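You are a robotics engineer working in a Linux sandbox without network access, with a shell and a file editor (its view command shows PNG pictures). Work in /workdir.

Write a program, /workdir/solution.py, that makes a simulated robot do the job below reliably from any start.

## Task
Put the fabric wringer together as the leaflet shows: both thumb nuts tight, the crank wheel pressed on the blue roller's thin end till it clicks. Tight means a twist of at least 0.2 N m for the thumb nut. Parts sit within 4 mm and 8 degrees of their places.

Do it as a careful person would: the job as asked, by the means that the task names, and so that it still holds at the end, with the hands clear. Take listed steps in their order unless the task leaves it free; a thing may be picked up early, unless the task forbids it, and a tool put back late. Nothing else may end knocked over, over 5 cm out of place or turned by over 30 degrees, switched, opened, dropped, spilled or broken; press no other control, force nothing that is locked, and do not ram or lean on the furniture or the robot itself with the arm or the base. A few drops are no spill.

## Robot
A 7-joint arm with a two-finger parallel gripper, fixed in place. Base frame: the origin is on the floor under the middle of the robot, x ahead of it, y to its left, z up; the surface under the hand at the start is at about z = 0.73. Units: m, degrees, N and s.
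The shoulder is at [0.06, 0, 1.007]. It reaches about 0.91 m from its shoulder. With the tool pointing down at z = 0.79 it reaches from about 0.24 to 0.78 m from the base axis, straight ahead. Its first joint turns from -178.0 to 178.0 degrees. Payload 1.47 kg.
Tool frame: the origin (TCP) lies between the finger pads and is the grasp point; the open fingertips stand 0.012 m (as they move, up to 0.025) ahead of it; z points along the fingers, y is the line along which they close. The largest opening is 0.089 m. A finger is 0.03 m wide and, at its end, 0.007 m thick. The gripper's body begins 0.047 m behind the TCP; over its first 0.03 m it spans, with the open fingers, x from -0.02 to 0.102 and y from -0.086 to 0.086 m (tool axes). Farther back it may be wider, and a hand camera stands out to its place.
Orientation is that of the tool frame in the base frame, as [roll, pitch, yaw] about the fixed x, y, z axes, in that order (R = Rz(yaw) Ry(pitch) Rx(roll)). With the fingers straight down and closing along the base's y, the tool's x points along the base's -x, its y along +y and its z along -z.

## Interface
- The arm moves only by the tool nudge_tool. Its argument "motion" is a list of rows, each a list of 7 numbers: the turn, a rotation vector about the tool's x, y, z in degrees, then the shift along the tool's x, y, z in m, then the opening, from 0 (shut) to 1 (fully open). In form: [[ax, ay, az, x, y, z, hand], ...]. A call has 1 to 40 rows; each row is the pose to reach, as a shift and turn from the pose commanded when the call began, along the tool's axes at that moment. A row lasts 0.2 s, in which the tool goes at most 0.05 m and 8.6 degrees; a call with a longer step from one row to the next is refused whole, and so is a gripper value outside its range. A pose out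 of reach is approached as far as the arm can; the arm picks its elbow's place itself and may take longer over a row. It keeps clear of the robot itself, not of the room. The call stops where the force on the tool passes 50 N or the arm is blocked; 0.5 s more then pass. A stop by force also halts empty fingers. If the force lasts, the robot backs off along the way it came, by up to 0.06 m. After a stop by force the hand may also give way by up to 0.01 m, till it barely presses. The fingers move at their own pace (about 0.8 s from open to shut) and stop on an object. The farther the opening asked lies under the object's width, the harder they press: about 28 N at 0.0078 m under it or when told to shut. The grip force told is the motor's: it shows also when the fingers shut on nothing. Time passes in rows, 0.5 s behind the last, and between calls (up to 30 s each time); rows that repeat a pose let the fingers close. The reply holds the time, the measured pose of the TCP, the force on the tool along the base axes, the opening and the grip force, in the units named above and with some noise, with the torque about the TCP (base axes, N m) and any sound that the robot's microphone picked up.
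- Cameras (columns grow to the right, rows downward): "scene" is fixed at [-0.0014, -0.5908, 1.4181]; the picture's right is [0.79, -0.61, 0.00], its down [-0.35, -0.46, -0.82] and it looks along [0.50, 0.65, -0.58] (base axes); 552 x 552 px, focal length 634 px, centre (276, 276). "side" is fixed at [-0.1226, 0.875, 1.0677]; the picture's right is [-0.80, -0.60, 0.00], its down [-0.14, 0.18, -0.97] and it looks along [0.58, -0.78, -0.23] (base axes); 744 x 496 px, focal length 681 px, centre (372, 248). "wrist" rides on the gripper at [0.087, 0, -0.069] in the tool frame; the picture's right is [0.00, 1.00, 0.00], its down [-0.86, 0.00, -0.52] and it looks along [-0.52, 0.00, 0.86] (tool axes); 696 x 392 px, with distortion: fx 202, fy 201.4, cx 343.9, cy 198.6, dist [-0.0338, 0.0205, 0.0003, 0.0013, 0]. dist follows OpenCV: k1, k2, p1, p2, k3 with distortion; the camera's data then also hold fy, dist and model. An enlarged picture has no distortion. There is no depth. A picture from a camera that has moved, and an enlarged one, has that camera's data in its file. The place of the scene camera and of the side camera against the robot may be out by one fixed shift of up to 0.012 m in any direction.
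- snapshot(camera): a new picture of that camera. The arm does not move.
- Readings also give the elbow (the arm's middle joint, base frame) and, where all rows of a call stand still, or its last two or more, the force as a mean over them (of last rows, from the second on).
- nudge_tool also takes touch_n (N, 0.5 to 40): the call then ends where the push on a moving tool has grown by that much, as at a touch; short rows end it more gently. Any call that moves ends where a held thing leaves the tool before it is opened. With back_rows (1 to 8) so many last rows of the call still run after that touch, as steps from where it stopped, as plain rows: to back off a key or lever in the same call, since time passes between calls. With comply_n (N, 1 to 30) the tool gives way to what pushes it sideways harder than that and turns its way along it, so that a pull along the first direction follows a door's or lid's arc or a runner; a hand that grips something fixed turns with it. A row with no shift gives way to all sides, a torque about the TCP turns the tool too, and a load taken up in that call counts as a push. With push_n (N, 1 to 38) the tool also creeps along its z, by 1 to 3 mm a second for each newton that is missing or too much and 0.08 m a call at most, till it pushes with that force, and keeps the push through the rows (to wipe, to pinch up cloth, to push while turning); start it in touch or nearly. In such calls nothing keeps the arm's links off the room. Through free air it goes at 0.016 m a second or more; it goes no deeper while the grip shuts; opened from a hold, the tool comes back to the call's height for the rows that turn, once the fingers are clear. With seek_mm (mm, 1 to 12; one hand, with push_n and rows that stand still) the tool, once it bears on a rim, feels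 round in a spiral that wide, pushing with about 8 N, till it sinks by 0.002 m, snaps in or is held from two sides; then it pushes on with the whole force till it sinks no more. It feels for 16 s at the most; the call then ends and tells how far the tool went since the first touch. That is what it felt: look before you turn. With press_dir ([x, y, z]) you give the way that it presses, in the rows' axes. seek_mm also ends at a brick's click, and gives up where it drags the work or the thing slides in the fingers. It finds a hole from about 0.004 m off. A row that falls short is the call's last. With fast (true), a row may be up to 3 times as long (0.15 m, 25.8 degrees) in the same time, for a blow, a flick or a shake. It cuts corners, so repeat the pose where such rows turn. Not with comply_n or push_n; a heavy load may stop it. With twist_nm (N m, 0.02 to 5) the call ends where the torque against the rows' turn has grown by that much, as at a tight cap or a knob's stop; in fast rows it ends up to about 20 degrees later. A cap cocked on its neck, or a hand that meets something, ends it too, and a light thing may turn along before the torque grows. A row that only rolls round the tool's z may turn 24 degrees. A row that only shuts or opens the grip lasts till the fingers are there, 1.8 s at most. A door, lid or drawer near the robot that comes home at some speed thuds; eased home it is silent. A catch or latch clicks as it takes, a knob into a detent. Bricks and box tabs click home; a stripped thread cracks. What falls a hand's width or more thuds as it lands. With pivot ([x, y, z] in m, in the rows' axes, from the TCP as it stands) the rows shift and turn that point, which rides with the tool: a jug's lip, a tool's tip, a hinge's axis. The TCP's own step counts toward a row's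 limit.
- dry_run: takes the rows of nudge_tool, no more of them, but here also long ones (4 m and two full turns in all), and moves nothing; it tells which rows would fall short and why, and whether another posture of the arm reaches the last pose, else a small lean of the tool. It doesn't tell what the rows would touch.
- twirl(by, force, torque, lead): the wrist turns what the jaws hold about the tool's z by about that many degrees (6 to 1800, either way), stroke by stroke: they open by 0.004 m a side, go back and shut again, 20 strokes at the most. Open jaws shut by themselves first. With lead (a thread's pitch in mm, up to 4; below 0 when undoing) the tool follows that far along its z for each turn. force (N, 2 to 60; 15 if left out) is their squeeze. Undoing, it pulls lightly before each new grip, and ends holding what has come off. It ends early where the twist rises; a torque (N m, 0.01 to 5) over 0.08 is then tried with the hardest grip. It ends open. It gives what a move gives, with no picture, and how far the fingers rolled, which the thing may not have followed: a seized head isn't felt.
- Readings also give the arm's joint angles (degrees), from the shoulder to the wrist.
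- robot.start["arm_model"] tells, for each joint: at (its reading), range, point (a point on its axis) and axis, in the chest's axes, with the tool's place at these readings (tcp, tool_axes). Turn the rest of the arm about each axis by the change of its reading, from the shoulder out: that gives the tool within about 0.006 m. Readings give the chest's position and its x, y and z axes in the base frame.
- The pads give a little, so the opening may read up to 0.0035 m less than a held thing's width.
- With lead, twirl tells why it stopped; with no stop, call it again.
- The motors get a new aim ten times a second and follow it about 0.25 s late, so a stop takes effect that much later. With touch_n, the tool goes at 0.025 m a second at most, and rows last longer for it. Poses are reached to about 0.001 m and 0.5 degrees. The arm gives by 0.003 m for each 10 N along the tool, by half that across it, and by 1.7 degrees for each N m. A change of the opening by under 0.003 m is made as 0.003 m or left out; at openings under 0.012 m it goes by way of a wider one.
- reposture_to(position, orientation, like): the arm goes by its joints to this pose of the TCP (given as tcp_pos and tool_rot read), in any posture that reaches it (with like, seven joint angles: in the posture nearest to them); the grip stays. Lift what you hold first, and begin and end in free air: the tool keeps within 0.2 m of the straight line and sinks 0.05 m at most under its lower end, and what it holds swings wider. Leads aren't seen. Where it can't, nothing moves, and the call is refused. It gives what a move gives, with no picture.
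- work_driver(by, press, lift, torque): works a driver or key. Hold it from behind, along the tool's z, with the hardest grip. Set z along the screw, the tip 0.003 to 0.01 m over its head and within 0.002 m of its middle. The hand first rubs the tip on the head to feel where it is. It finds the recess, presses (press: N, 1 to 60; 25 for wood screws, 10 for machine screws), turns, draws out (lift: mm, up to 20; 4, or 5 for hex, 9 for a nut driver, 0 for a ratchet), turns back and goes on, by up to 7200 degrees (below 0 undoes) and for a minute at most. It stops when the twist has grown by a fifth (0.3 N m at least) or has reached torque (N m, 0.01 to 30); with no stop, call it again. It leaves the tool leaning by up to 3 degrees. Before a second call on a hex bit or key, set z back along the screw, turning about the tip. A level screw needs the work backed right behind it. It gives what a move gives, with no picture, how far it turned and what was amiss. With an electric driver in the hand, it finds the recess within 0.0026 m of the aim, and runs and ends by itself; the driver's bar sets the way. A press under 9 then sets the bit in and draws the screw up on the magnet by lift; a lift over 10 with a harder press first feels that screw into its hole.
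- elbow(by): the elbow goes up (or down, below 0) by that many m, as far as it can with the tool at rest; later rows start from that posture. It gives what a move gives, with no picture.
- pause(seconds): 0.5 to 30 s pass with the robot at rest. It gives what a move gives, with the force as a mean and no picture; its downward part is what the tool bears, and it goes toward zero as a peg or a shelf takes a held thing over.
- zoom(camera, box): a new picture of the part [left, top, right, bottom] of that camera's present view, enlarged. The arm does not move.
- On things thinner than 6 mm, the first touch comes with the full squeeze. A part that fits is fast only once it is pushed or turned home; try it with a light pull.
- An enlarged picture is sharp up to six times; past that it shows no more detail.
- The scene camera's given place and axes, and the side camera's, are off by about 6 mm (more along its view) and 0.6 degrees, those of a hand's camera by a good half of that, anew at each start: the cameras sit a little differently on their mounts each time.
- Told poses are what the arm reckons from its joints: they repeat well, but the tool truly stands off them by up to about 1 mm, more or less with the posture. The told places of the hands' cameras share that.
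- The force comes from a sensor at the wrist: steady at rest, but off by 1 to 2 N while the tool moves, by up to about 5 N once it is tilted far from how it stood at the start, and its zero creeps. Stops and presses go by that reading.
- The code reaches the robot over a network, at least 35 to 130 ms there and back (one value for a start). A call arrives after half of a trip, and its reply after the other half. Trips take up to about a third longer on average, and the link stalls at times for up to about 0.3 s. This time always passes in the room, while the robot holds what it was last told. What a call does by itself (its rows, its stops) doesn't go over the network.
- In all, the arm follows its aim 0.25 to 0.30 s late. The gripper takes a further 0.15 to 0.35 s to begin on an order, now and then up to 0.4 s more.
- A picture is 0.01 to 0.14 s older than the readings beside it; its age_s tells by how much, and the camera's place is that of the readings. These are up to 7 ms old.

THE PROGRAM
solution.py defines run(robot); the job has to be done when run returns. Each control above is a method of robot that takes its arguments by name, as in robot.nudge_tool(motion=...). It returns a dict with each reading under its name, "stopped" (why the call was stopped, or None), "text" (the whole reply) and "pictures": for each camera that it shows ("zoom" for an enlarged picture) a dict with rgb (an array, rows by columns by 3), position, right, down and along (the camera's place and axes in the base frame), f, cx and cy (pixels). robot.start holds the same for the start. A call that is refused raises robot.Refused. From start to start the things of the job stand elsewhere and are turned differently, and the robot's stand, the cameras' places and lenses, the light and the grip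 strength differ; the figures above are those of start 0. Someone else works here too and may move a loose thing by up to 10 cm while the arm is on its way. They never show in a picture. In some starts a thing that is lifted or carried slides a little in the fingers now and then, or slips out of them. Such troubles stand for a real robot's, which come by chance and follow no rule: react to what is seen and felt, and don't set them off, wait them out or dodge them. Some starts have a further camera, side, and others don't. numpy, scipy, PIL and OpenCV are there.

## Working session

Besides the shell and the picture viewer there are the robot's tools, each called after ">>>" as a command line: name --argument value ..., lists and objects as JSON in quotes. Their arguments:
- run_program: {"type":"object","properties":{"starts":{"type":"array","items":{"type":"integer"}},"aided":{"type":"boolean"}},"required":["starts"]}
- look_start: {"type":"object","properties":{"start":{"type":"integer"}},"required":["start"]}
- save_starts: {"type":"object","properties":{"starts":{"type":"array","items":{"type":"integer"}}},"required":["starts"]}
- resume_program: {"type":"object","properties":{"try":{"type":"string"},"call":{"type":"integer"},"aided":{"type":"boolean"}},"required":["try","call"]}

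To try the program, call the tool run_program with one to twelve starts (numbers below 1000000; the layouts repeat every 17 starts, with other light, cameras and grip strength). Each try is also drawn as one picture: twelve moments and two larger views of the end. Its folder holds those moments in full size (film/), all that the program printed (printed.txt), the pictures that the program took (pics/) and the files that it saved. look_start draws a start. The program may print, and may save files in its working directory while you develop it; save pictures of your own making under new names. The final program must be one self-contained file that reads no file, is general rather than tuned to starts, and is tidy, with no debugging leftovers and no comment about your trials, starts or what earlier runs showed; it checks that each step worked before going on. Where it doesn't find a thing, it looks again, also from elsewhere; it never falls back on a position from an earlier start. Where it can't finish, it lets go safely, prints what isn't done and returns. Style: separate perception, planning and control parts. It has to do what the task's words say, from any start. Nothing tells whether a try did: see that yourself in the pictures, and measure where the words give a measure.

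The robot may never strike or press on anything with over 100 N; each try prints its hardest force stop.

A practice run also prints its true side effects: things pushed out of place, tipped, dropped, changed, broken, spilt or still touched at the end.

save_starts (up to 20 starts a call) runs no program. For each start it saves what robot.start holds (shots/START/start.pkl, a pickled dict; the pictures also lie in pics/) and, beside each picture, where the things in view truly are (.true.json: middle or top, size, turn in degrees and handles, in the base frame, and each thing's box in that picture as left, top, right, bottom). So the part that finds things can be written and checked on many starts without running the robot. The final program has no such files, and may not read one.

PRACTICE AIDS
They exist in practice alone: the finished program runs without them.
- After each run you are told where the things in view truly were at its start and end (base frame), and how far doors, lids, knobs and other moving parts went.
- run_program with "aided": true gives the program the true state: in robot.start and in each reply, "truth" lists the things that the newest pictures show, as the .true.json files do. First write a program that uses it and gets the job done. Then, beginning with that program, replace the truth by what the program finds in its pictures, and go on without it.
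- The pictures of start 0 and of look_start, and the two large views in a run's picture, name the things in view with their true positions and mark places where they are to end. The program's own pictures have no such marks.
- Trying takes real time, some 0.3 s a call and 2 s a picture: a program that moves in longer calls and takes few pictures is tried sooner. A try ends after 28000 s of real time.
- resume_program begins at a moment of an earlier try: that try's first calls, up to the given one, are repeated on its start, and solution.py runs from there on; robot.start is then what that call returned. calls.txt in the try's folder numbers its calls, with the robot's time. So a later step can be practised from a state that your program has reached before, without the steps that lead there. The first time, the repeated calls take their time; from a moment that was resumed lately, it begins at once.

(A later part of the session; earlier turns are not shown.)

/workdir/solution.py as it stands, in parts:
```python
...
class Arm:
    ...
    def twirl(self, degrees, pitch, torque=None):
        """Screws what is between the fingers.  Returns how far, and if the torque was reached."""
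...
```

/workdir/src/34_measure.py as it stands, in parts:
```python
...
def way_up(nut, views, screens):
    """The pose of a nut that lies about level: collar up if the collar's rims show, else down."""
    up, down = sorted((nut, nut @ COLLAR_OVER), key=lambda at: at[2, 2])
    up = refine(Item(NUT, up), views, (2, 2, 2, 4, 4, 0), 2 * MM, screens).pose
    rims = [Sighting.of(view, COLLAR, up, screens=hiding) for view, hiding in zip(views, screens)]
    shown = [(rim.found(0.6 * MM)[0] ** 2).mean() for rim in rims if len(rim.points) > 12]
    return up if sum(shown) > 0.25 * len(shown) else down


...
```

```bash
cd /workdir; sed -i 's/return up if sum(shown) > 0.25 \* len(shown) else down/return up if sum(shown) > 0.35 * len(shown) else down/' src/34_measure.py; awk 'length>100{print FILENAME": "FNR": "$0}' src/*; sed -n 1,445p src/70_job.py
```

```text
src/70_job.py: 305:             rolled, why = self.arm.twirl(360 * min(3, 1 + left / self.PITCH), self.PITCH, self.TIGHT)


class Assembly:
    """Fits the parts one by one, checks each, and tries again after a setback."""

    TRIES = 9
    OFFSETS = np.array([(0, 0), (0, 0), (0, 1), (0, -1), (1, 0), (-1, 0)]) * 2 * MM
    ASIDE = 0.085  # a wide part hides the frame from the hand camera unless it is held this far off
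    THREAD, PITCH, TIGHT = 6 * MM, 1 * MM, 0.35
    PAN_FLOOR = 4 * MM

    def __init__(self, robot):
        self.arm = Arm(robot)
        self.bench = Bench(TABLE_HEIGHT)
        camera = HandCamera(robot, self.arm.tool)
        self.planner = Planner(Kinematics(robot.start), self.bench, camera.told[:3, 3])
        self.hand = Hand(self.arm, self.planner)
        self.scout = Scout(self.hand, camera)
        self.plan, self.hold, self.origin = None, None, None
        self.aims, self.attempt, self.frame_checked, self.fallen_in = [], 0, False, False
        self.home = None

    def persist(self, name, action):
        """Does a thing, anew after each setback.  Returns whether it has worked in the end."""
        for self.attempt in range(1, self.TRIES + 1):
            try:
                if self.attempt > 1:
                    self.hand.rise()
                action()
                return True
            except (Setback, self.arm.robot.Refused) as setback:
                print(f"{name}: {setback}")
                self.take_note(setback)
        return False

    def take_note(self, setback):
        """Notes that the hand has lost its part, or else the pose at which it has failed."""
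        load = self.hand.load
        if load and (isinstance(setback, Dropped) or self.arm.width < load.kind.across / 2):
            self.fallen_in = self.bench.in_frame(Item(load.kind, self.arm.tool @ load.pose))
            self.hand.load = self.bench.overturned = None
        else:
            self.planner.spurned += self.aims
        self.aims = []

    def get_ready(self):
        self.scout.calibrate(self.scout.find_frame())
        self.scout.touch_base()
        self.scout.survey(LONG_KINDS + SMALL_KINDS, least=3)
        self.bench.note_layout()

    # Taking and setting down

    def approach(self, item, plan):
        """Hovers over a part and looks.  Returns whether the plan still suits what it sees."""
        self.arm.opening = plan.opening
        outlook = self.hand.free_pose(hovering(plan.pick))
        if item.kind in SMALL_KINDS and self.planner.hidden(item, outlook):
            outlook = [*self.scout.vantages(item), outlook][0]
        before, overturned = item.pose, self.bench.overturned
        self.scout.confirm(item, outlook)
        distance, angle = gap_between(before, item.pose)
        plan.pick = item.pose @ inverse(before) @ plan.pick
        return (distance < 8 * MM and angle < 7 and self.bench.overturned is overturned
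                and self.planner.suits(item, plan))

    def take(self, item, planning):
        """Picks a part up as a planning function says.  Returns whether there was a way."""
        for _ in range(4):
            plan = planning(item)
            if plan is None:
                return False
            self.aims = [plan.pick]
            if self.approach(item, plan):
                self.plan = plan
                if self.origin is None or not self.bench.in_frame(item):
                    self.origin = plan.pick @ inverse(plan.grip.pose)
                self.hand.grip(item, plan)
                self.hold = Hold(self.hand.load, *self.scout.look_at_load())
                self.hand.load = self.hold.load
                if self.hold.looks[1].merit < 0.4 and self.attempt <= 3:
                    self.bench.loose.append(item)
                    self.hand.let_go()
                    raise Setback("it doesn't lie in the fingers as it should")
                self.hand.move(shifted(self.arm.aim, 0.02 * Z), stride=0.007)
                return True
        raise Setback("the part doesn't keep still")

    def set_down(self, goal):
        """Puts the part that is in the fingers down at a pose on the mat."""
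        above = shifted(goal @ inverse(self.hand.load.pose), 0.04 * Z)
        self.hand.travel(self.hand.free_pose(above))
        self.hand.load, _ = self.hold.review(*self.scout.look_at_load())
        tool = goal @ inverse(self.hand.load.pose)
        self.hand.move(shifted(tool, (self.arm.aim[2, 3] - tool[2, 3]) * Z))
        if not self.arm.feel(shifted(tool, 0.012 * Z), 4):
            self.arm.feel(shifted(tool, -6 * MM * Z), 3, 0.002)
        self.bench.loose.append(Item(self.hand.load.kind, goal))
        self.hand.let_go()

    def turn_over(self):
        """Lays the flat part that the fingers hold by one end down on its other face."""
        kind = self.hand.load.kind
        goal = self.planner.plan_somersault(Item(kind, self.plan.goal))
        if goal is None:
            raise Setback("there is no room to turn it over")
        arc = somersault(kind, goal)
        self.aims = arc[:1]
        self.hand.travel(self.hand.free_pose(arc[0]))
        if not self.arm.reaches(arc):
            raise Setback("the arm can't turn it over there")
        self.hand.move(arc[0])
        self.arm.follow(arc, stride=0.01, touch_n=20)
        self.bench.overturned = None
        self.bench.loose.append(Item(kind, goal))
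        self.hand.let_go()

    def fetch(self, step):
        """Gets a part for the step into the fingers, held so that it can go into its place."""
        kind = step.kind
        for _ in range(5):
            if not any(item.kind is kind for item in self.bench.loose):
                self.scout.search(kind)
            items = [item for item in self.bench.loose if item.kind is kind]
            if not items:
                raise Setback("it is nowhere to be seen")
            plans = {item: self.planner.plan_fitting(item, step) for item in items}
            item = min(items, key=lambda i: cost_of(plans[i]) - i.merit)
            if kind is WHEEL and (stance := self.planner.plan_turning(item, step)) is not None:
                self.home = self.bench.frame if self.home is None else self.home
                self.turn_wringer(stance)
                continue
            if kind.mark or not (plans[item] or item.seen_closely):
                self.scout.inspect(item)
            if self.take(item, lambda i: self.planner.plan_fitting(i, step)):
                return
            overturned = kind is self.bench.overturned
            if overturned and self.take(item, self.planner.plan_overturning):
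                self.plan.shifting = True
                self.turn_over()
            elif (overturned and self.take(item, self.planner.plan_bringing_out)
                  or kind in SMALL_KINDS and self.take(item, self.planner.plan_shifting)):
                self.plan.shifting = True
                self.set_down(self.plan.goal)
            elif dragging := self.planner.plan_dragging(item):
                self.aims = [dragging[0]]
                self.hand.drag(item, *dragging)
            else:
                self.scout.doubt(item)
                raise Setback("the hand can't get at it")
        raise Setback("it doesn't come to lie so that it can be fitted")

    # Fitting

    def tool_at(self, step, seat, rise):
        """The tool pose that holds the part that far out from its seat."""
        return self.bench.frame @ shifted(seat, rise * step.way) @ inverse(self.hand.load.pose)

    def rise_of(self, step, seat):
        """How far out from its seat the part in the fingers is."""
        where = inverse(self.bench.frame) @ self.arm.tool @ self.hand.load.pose
        return (where[:3, 3] - seat[:3, 3]) @ step.way

    def watch_load(self, points=()):
        """Takes a picture of the load and the points.  A part that has slid is put back."""
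        view, *holding = self.scout.look_at_load(points)
        self.hand.load, slid = self.hold.review(view, *holding)
        if slid and self.attempt <= 3:
            self.aims = []
            self.set_down(self.origin)
            raise Setback("it has slid in the fingers")
        return view

    def sight(self, step, seat):
        """Measures the frame and the part in the fingers in one picture."""
        view = self.watch_load(Item(step.kind, self.bench.frame @ seat).surroundings(0.05))
        if not self.scout.track_frame(view) and not self.frame_checked:
            self.aims = []
            self.set_down(self.origin)
            self.scout.refind_frame()
            self.frame_checked = True
            raise Setback("the frame didn't show where it was")

    def go_round(self, seat, tool):
        """Carries a small part low and beside the frame till it is abreast of its seat."""
        load, frame = self.hand.load, self.bench.frame
        x, y, _ = apply(inverse(frame) @ self.arm.tool, load.middle)
        held = Item(load.kind, self.arm.tool @ load.pose)
        if not self.bench.in_frame(held) and x / seat[0, 3] < 0.8:
            abreast = apply(frame, (seat[0, 3], math.copysign(self.ASIDE, y), 0.03))
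            stop = self.planner.within_reach(shifted(tool, abreast - apply(tool, load.middle)),
                                             self.hand.cloud())
            if stop is not None:
                self.hand.travel(stop)

    def aim_at(self, step, seat):
        """From over the frame: brings the part to just before its entry, with a look or two."""
        load, frame = self.hand.load, self.bench.frame
        start = max(step.entry, self.plan.drop) + 0.012
        near = self.tool_at(step, seat, start)
        lowest = apply(near @ load.pose, load.kind.skin)[:, 2].min()
        lookout = shifted(near, max(0, frame[2, 3] + FRAME.solid.bounds[1, 2] + 0.015 - lowest) * Z)
        if step.kind is WHEEL:
            lookout = self.tool_at(step, seat, start + 0.025)
        elif step.kind in (BAR, PAN):
            lookout = shifted(lookout, -self.ASIDE * turn(Z, crosswise(frame)) @ X)
        elif step.kind in SMALL_KINDS:
            self.go_round(seat, near)
        self.hand.travel(self.hand.free_pose(lookout))
        self.sight(step, seat)
        near = self.tool_at(step, seat, start)
        over = pose(near[:3, 3] * (1, 1, 0) + self.arm.aim[:3, 3] * Z, self.arm.aim[:3, :3])
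        self.hand.move(over, near, stride=0.01)
        if step.kind is BAR:
            self.watch_load()
        elif step.kind is not PAN:
            self.sight(step, seat)

    def line_up(self, step):
        """Chooses the way in for the part in the fingers, and aims.  Returns the seat."""
        plan, goals = self.plan, [self.bench.frame @ seat for seat in step.seats]
        _, goal, drop = self.planner.best_put(None, plan.grip, goals, step.drops)
        if goal is None:
            raise Setback("the hand can't get it to its place")
        plan.goal, plan.drop, self.aims = goal, drop, [shifted(goal @ plan.grip.pose, drop * Z)]
        seat = inverse(self.bench.frame) @ goal
        self.aim_at(step, seat)
        return seat

    def lower(self, step, seat, rise, newtons=4):
        """Goes straight on till the part is that far out from its seat, or meets something."""
        way = self.bench.frame[:3, :3] @ step.way
        target = shifted(self.arm.aim, (rise - self.rise_of(step, seat)) * way)
        self.arm.feel(target, newtons, 0.003)
        self.mind_grip(step)

    def mind_grip(self, step):
        """Notices that the part has gone, even if the fingers have shut on the frame instead."""
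        if self.arm.width < step.kind.across - 5 * MM:
            raise Dropped

    def back_off(self, step, seat, rise):
        way = self.bench.frame[:3, :3] @ step.way
        self.hand.move(shifted(self.arm.aim, (rise - self.rise_of(step, seat)) * way), stride=0.005)

    def ease_in(self, step, seat, rise):
        """Takes the part in to a depth, guided by the edges.  Returns whether it got there."""
        self.lower(step, seat, rise)
        for newtons, seek in step.nudges:
            if self.rise_of(step, seat) > rise + step.slack:
                self.arm.push(self.bench.frame[:3, :3] @ -step.way, newtons, seek)
                self.mind_grip(step)
        return self.rise_of(step, seat) < rise + step.slack

    def enter(self, step, seat, stop):
        """Gets the part past its entry and on till it is that far out from its seat."""
        across = np.cross(step.way, Y), Y
        for number, offset in enumerate(self.OFFSETS):
            aimed, start = shifted(seat, offset @ across), max(step.entry, stop) + 5 * MM
            if number:
                self.aim_at(step, seat)
            self.hand.move(self.tool_at(step, aimed, start), stride=0.005)
            self.arm.true_up()
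            stages = sorted({max(step.entry - 8 * MM - step.slack, stop), stop}, reverse=True)
            if all(self.ease_in(step, seat, rise) for rise in stages):
                return
            self.back_off(step, seat, start)
        self.set_down(self.origin)
        self.frame_checked = False
        raise Setback("it doesn't go into its place")

    def pan_height(self):
        """Feels how much higher the pan's floor is than it ought to be."""
        height = self.scout.feel_floor() - self.PAN_FLOOR
        self.hand.rise()
        return height

    def bed_pan(self, step):
        """Slides a pan that rides on a rib, by the fingertips on its floor, till it drops in."""
        seat = Item(PAN, self.bench.frame @ step.seats[0])
        pan, radii = copy.copy(seat), [4 * MM, 6 * MM, 4 * MM]
        while 1.2 * MM < (height := self.pan_height()) < 19 * MM:
            self.bench.loose.append(pan)
            self.scout.inspect(pan)
            if height > 9 * MM:
                self.bench.overturned = PAN
                raise Setback("it lies upside down")
            if not radii:
                raise Setback("it stays on a rib")
            self.bench.loose.remove(pan)
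            way, radius = (seat.middle - pan.middle) * (1, 1, 0), radii.pop()
            circle = [way + radius * turn(Z, angle) @ unit(way) for angle in range(0, 361, 45)]
            self.scout.feel_floor()
            self.arm.rub(circle, 5)
            self.hand.rise()

    def tighten(self, seat):
        """Turns the nut that sits on its stud down till it is tight; else takes it off again."""
        load, self.hand.load, turned = self.hand.load, None, 0
        self.arm.set_opening(NUT.across + 8 * MM)
        for _ in range(5):
            left = max(0, self.THREAD - turned / 360 * self.PITCH)
            place = apply(self.bench.frame @ seat, left * Z + self.plan.grip.pose[:3, 3])
            self.hand.move(pose(place, downward(heading(self.arm.aim[:3, 0]))))
            rolled, why = self.arm.twirl(360 * min(3, 1 + left / self.PITCH), self.PITCH, self.TIGHT)
            turned += rolled
            if "rose to the torque" in why:
                if turned / 360 * self.PITCH > self.THREAD / 2:
                    return
                break
        self.unscrew(load, turned)
        raise Setback("it doesn't come down tight")

    def unscrew(self, load, degrees):
        """Takes a nut off its stud and puts it back on the mat."""
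        while degrees > -720 and self.arm.width > NUT.across + 2 * MM:
            degrees -= max(360, self.arm.twirl(-1080, -self.PITCH)[0])
        self.arm.set_opening(0)
        self.hand.load = load
        if self.arm.feel(shifted(self.arm.aim, 0.02 * Z), 6):
            self.hand.let_go()
        else:
            self.set_down(self.origin)

    def press_home(self, step, seat):
        """Pushes the wheel along the roller's thin end till it clicks, and evens out the play."""
        for newtons in (4, 6, 8, 10, 13):
            if not self.arm.clicked:
                self.lower(step, seat, -0.016, newtons)
        if not self.arm.clicked:
            self.back_off(step, seat, step.entry + 4 * MM)
            raise Setback("it doesn't click")
        self.back_off(step, seat, 0)

    def leave(self, step, seat):
        """Lets go of a part in its place and gets clear of it; of the wheel, along its axis."""
        part = Item(step.kind, self.bench.frame @ seat)
        self.bench.loose.append(part)
        self.hand.let_go(0.06 * self.bench.frame[:3, 0] if step.kind is WHEEL else None)
        self.bench.loose.remove(part)

    def check(self, step, fallen_in):
        """Looks whether the part sits in its place; one caught on the way counts as loose."""
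        merit, stray = self.scout.sight_fitted(step)
        if merit < 0.35 or stray:
            self.scout.refind_frame()
            merit, stray = self.scout.sight_fitted(step)
        if stray:
            self.bench.loose.append(stray)
            self.scout.inspect(stray)
            seat = self.bench.frame @ step.seats[0]
            distance, angle = gap_between(stray.nearest_likeness(seat), seat)
            if distance > 3 * MM or angle > 7:
                raise Setback("it doesn't sit right")
            self.bench.loose.remove(stray)
        elif merit < 0.5:
            self.scout.survey([step.kind], first=self.bench.frame[:3, 3])
            if merit < 0.35 or fallen_in or not self.bench.lacks(step.kind):
                raise Setback("it isn't in its place")
        part = Item(step.kind, self.bench.frame @ step.seats[0])
        if step.kind.mark and self.scout.lies_reversed(part):
            self.bench.loose.append(Item(step.kind, part.pose @ END_FOR_END))
            raise Setback("it lies the wrong way round")
        self.bench.fitted.append((step.kind, step.seats[0]))
        self.origin, self.frame_checked = None, False

    def put_in(self, step):
        """Brings the part of a step from the table into its place and lets go of it."""
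        if self.hand.load and self.attempt % 3 == 0:
            self.set_down(self.origin)
        elif self.hand.load and self.plan.shifting:
            self.set_down(self.plan.goal)
        if not self.hand.load:
            self.fetch(step)
        seat = self.line_up(step)
        if step.kind is WHEEL:
            self.arm.clicked = False
            self.enter(step, seat, step.entry - 8 * MM)
            self.press_home(step, seat)
        elif step.kind is NUT:
            self.enter(step, seat, self.THREAD)
            self.tighten(seat)
        else:
            self.enter(step, seat, self.plan.drop)
            if self.plan.drop == 0 and step.kind is not PAN:
                self.arm.push(-Z, 5)
        self.leave(step, seat)

    def fit(self, step):
        """Fits and checks a part.  One that fell into the frame or is lost may be in its place."""
        lost = self.attempt == 5 and not self.hand.load and self.bench.lacks(step.kind, beside=True)
        fallen_in, self.fallen_in = self.fallen_in or lost, False
        if not fallen_in or step.kind in (NUT, WHEEL):
            self.put_in(step)
        if step.kind is PAN:
            self.bed_pan(step)
        self.check(step, fallen_in)

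    def turn_wringer(self, goal):
        """Slides the screwed-up wringer round on the mat by its top bar."""
        self.scout.refind_frame()
        handle = self.planner.wringer_handle(goal)
        self.hand.slide(self.bench.frame @ handle, goal @ handle, BAR.across)
        self.bench.frame = self.bench.on_mat(goal)
        self.scout.refind_frame()

    def turn_back(self):
        """Turns the wringer back as it stood, drawn in by the room that the wheel takes."""
        goal = self.home @ pose(-WHEEL_ROOM * X)
        self.turn_wringer(goal)
        distance, angle = gap_between(self.bench.frame, self.home)
        if distance > 0.045 or angle > 15:
            raise Setback("it doesn't stand as before")

    def put_away(self):
        """Sets down what is still in the fingers: where it came from, or else on a free spot."""
        load = self.hand.load
        if load and self.attempt > 1:
            spot = self.bench.free_spots(Item(load.kind, self.origin), self.attempt)[-1]
            self.set_down(shifted(self.origin, (spot - self.origin)[:3, 3] * (1, 1, 0)))
        elif load:
            self.set_down(self.origin)

    def withdraw(self):
        """Takes the hand up and away from everything."""
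        self.hand.rise()
        self.hand.travel(self.hand.free_pose(self.hand.aloft(self.arm.aim)))


def run(robot):
    assembly = Assembly(robot)
    fitted = assembly.bench.fitted
    if assembly.persist("frame", assembly.get_ready):
        for step in LEAFLET:
            if not assembly.persist(step.kind.name, functools.partial(assembly.fit, step)):
                break
    if len(fitted) == len(LEAFLET):
        print("The wringer is assembled.")
    else:
        print("Not fitted:", ", ".join(step.kind.name for step in LEAFLET[len(fitted):]))
    if not assembly.persist("hand", assembly.put_away):
        print("A part is still in the fingers.")
    elif assembly.home is not None and not assembly.persist("wringer", assembly.turn_back):
        print("The wringer isn't turned back.")
    assembly.persist("hand", assembly.withdraw)
```

```bash
cd /workdir; python3 - <<'E'
p='src/70_job.py'
s=open(p).read()
s=s.replace("""            rolled, why = self.arm.twirl(360 * min(3, 1 + left / self.PITCH), self.PITCH, self.TIGHT)
""","""            turns = min(3, 1 + left / self.PITCH)
            rolled, why = self.arm.twirl(360 * turns, self.PITCH, self.TIGHT)
""")
open(p,'w').write(s)
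E
bash dev/build.sh clean; awk 'length>100{print FILENAME": "FNR": "$0}' solution.py; python3 -m pyflakes solution.py 2>&1 | head; python3 -c "import ast;ast.parse(open('solution.py').read())"; md5sum solution.py; cp solution.py dev/solution_077.py; rm -rf dev/src_077; cp -r src dev/src_077
```

```text
python3.13: No module named pyflakes
00d31414ebd6cc16c65791a378379322  solution.py
```

>>> run_program --starts '[187]'

```text
start 187: the program ran to its end; ended at 1171 s after 537 calls; force stops 0; side effects: none; picture: runs/077_start187/film.png
truly, at the start (base frame, m): wringer frame middle [0.499, 0.102, 0.819], turned -90.0 degrees; drip pan middle [0.438, -0.228, 0.747], turned -90.0 degrees; blue drive roller middle [0.489, 0.397, 0.764], turned 180.0 degrees; white roller middle [0.561, 0.407, 0.764], turned 180.0 degrees; top bar middle [0.389, 0.407, 0.745], turned -90.0 degrees; brass bearing middle [0.404, 0.214, 0.748], turned -45.0 degrees; pressure block middle [0.28, 0.197, 0.752], turned 60.0 degrees; red spring middle [0.292, 0.11, 0.749], turned -168.0 degrees; guide rod middle [0.523, -0.198, 0.757], turned 0.0 degrees; brass bearing middle [0.297, 0.074, 0.748], turned -68.0 degrees; pressure block middle [0.393, 0.116, 0.752], turned -91.0 degrees; red spring middle [0.482, -0.05, 0.749], turned -165.0 degrees; guide rod middle [0.571, -0.198, 0.757], turned 0.0 degrees; thumb nut middle [0.408, -0.019, 0.746], turned -84.0 degrees; thumb nut middle [0.343, -0.172, 0.746], turned -90.0 degrees; crank wheel middle [0.295, -0.039, 0.767], turned -177.0 degrees
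truly, at the end (base frame, m): wringer frame middle [0.498, 0.102, 0.819], turned -90.0 degrees; drip pan middle [0.498, 0.102, 0.76], turned 90.0 degrees; blue drive roller middle [0.497, 0.094, 0.791], turned 180.0 degrees; white roller middle [0.499, 0.103, 0.827], turned -180.0 degrees; top bar middle [0.498, 0.103, 0.879], turned -90.0 degrees; brass bearing middle [0.498, -0.002, 0.775], turned -90.0 degrees; pressure block middle [0.498, -0.002, 0.847], turned 90.0 degrees; red spring middle [0.498, -0.002, 0.862], turned 163.0 degrees; guide rod middle [0.545, 0.103, 0.809], turned -180.0 degrees; brass bearing middle [0.498, 0.208, 0.775], turned -90.0 degrees; pressure block middle [0.498, 0.208, 0.847], turned 90.0 degrees; guide rod middle [0.452, 0.103, 0.809], turned 0.0 degrees; thumb nut middle [0.481, 0.207, 0.892], turned 75.0 degrees; thumb nut middle [0.516, -0.003, 0.892], turned -89.0 degrees; crank wheel middle [0.497, -0.046, 0.791], turned 0.0 degrees; beige work board middle [0.454, 0.102, 0.734], turned -90.0 degrees
The wringer is assembled.
```

```bash
cd /workdir; md5sum solution.py dev/solution_077.py; ls runs | tail -5; cat runs/077_start187/printed.txt; grep -n twirl runs/077_start187/calls.txt | cut -c1-250
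```

```text
00d31414ebd6cc16c65791a378379322  solution.py
00d31414ebd6cc16c65791a378379322  dev/solution_077.py
076_start169
076_start170
076_start171
076_start172
077_start187
The wringer is assembled.
400:400 646.1 s twirl
402:402 708.1 s twirl
404:404 744.5 s twirl
438:438 862.0 s twirl
440:440 925.4 s twirl
442:442 961.7 s twirl
```

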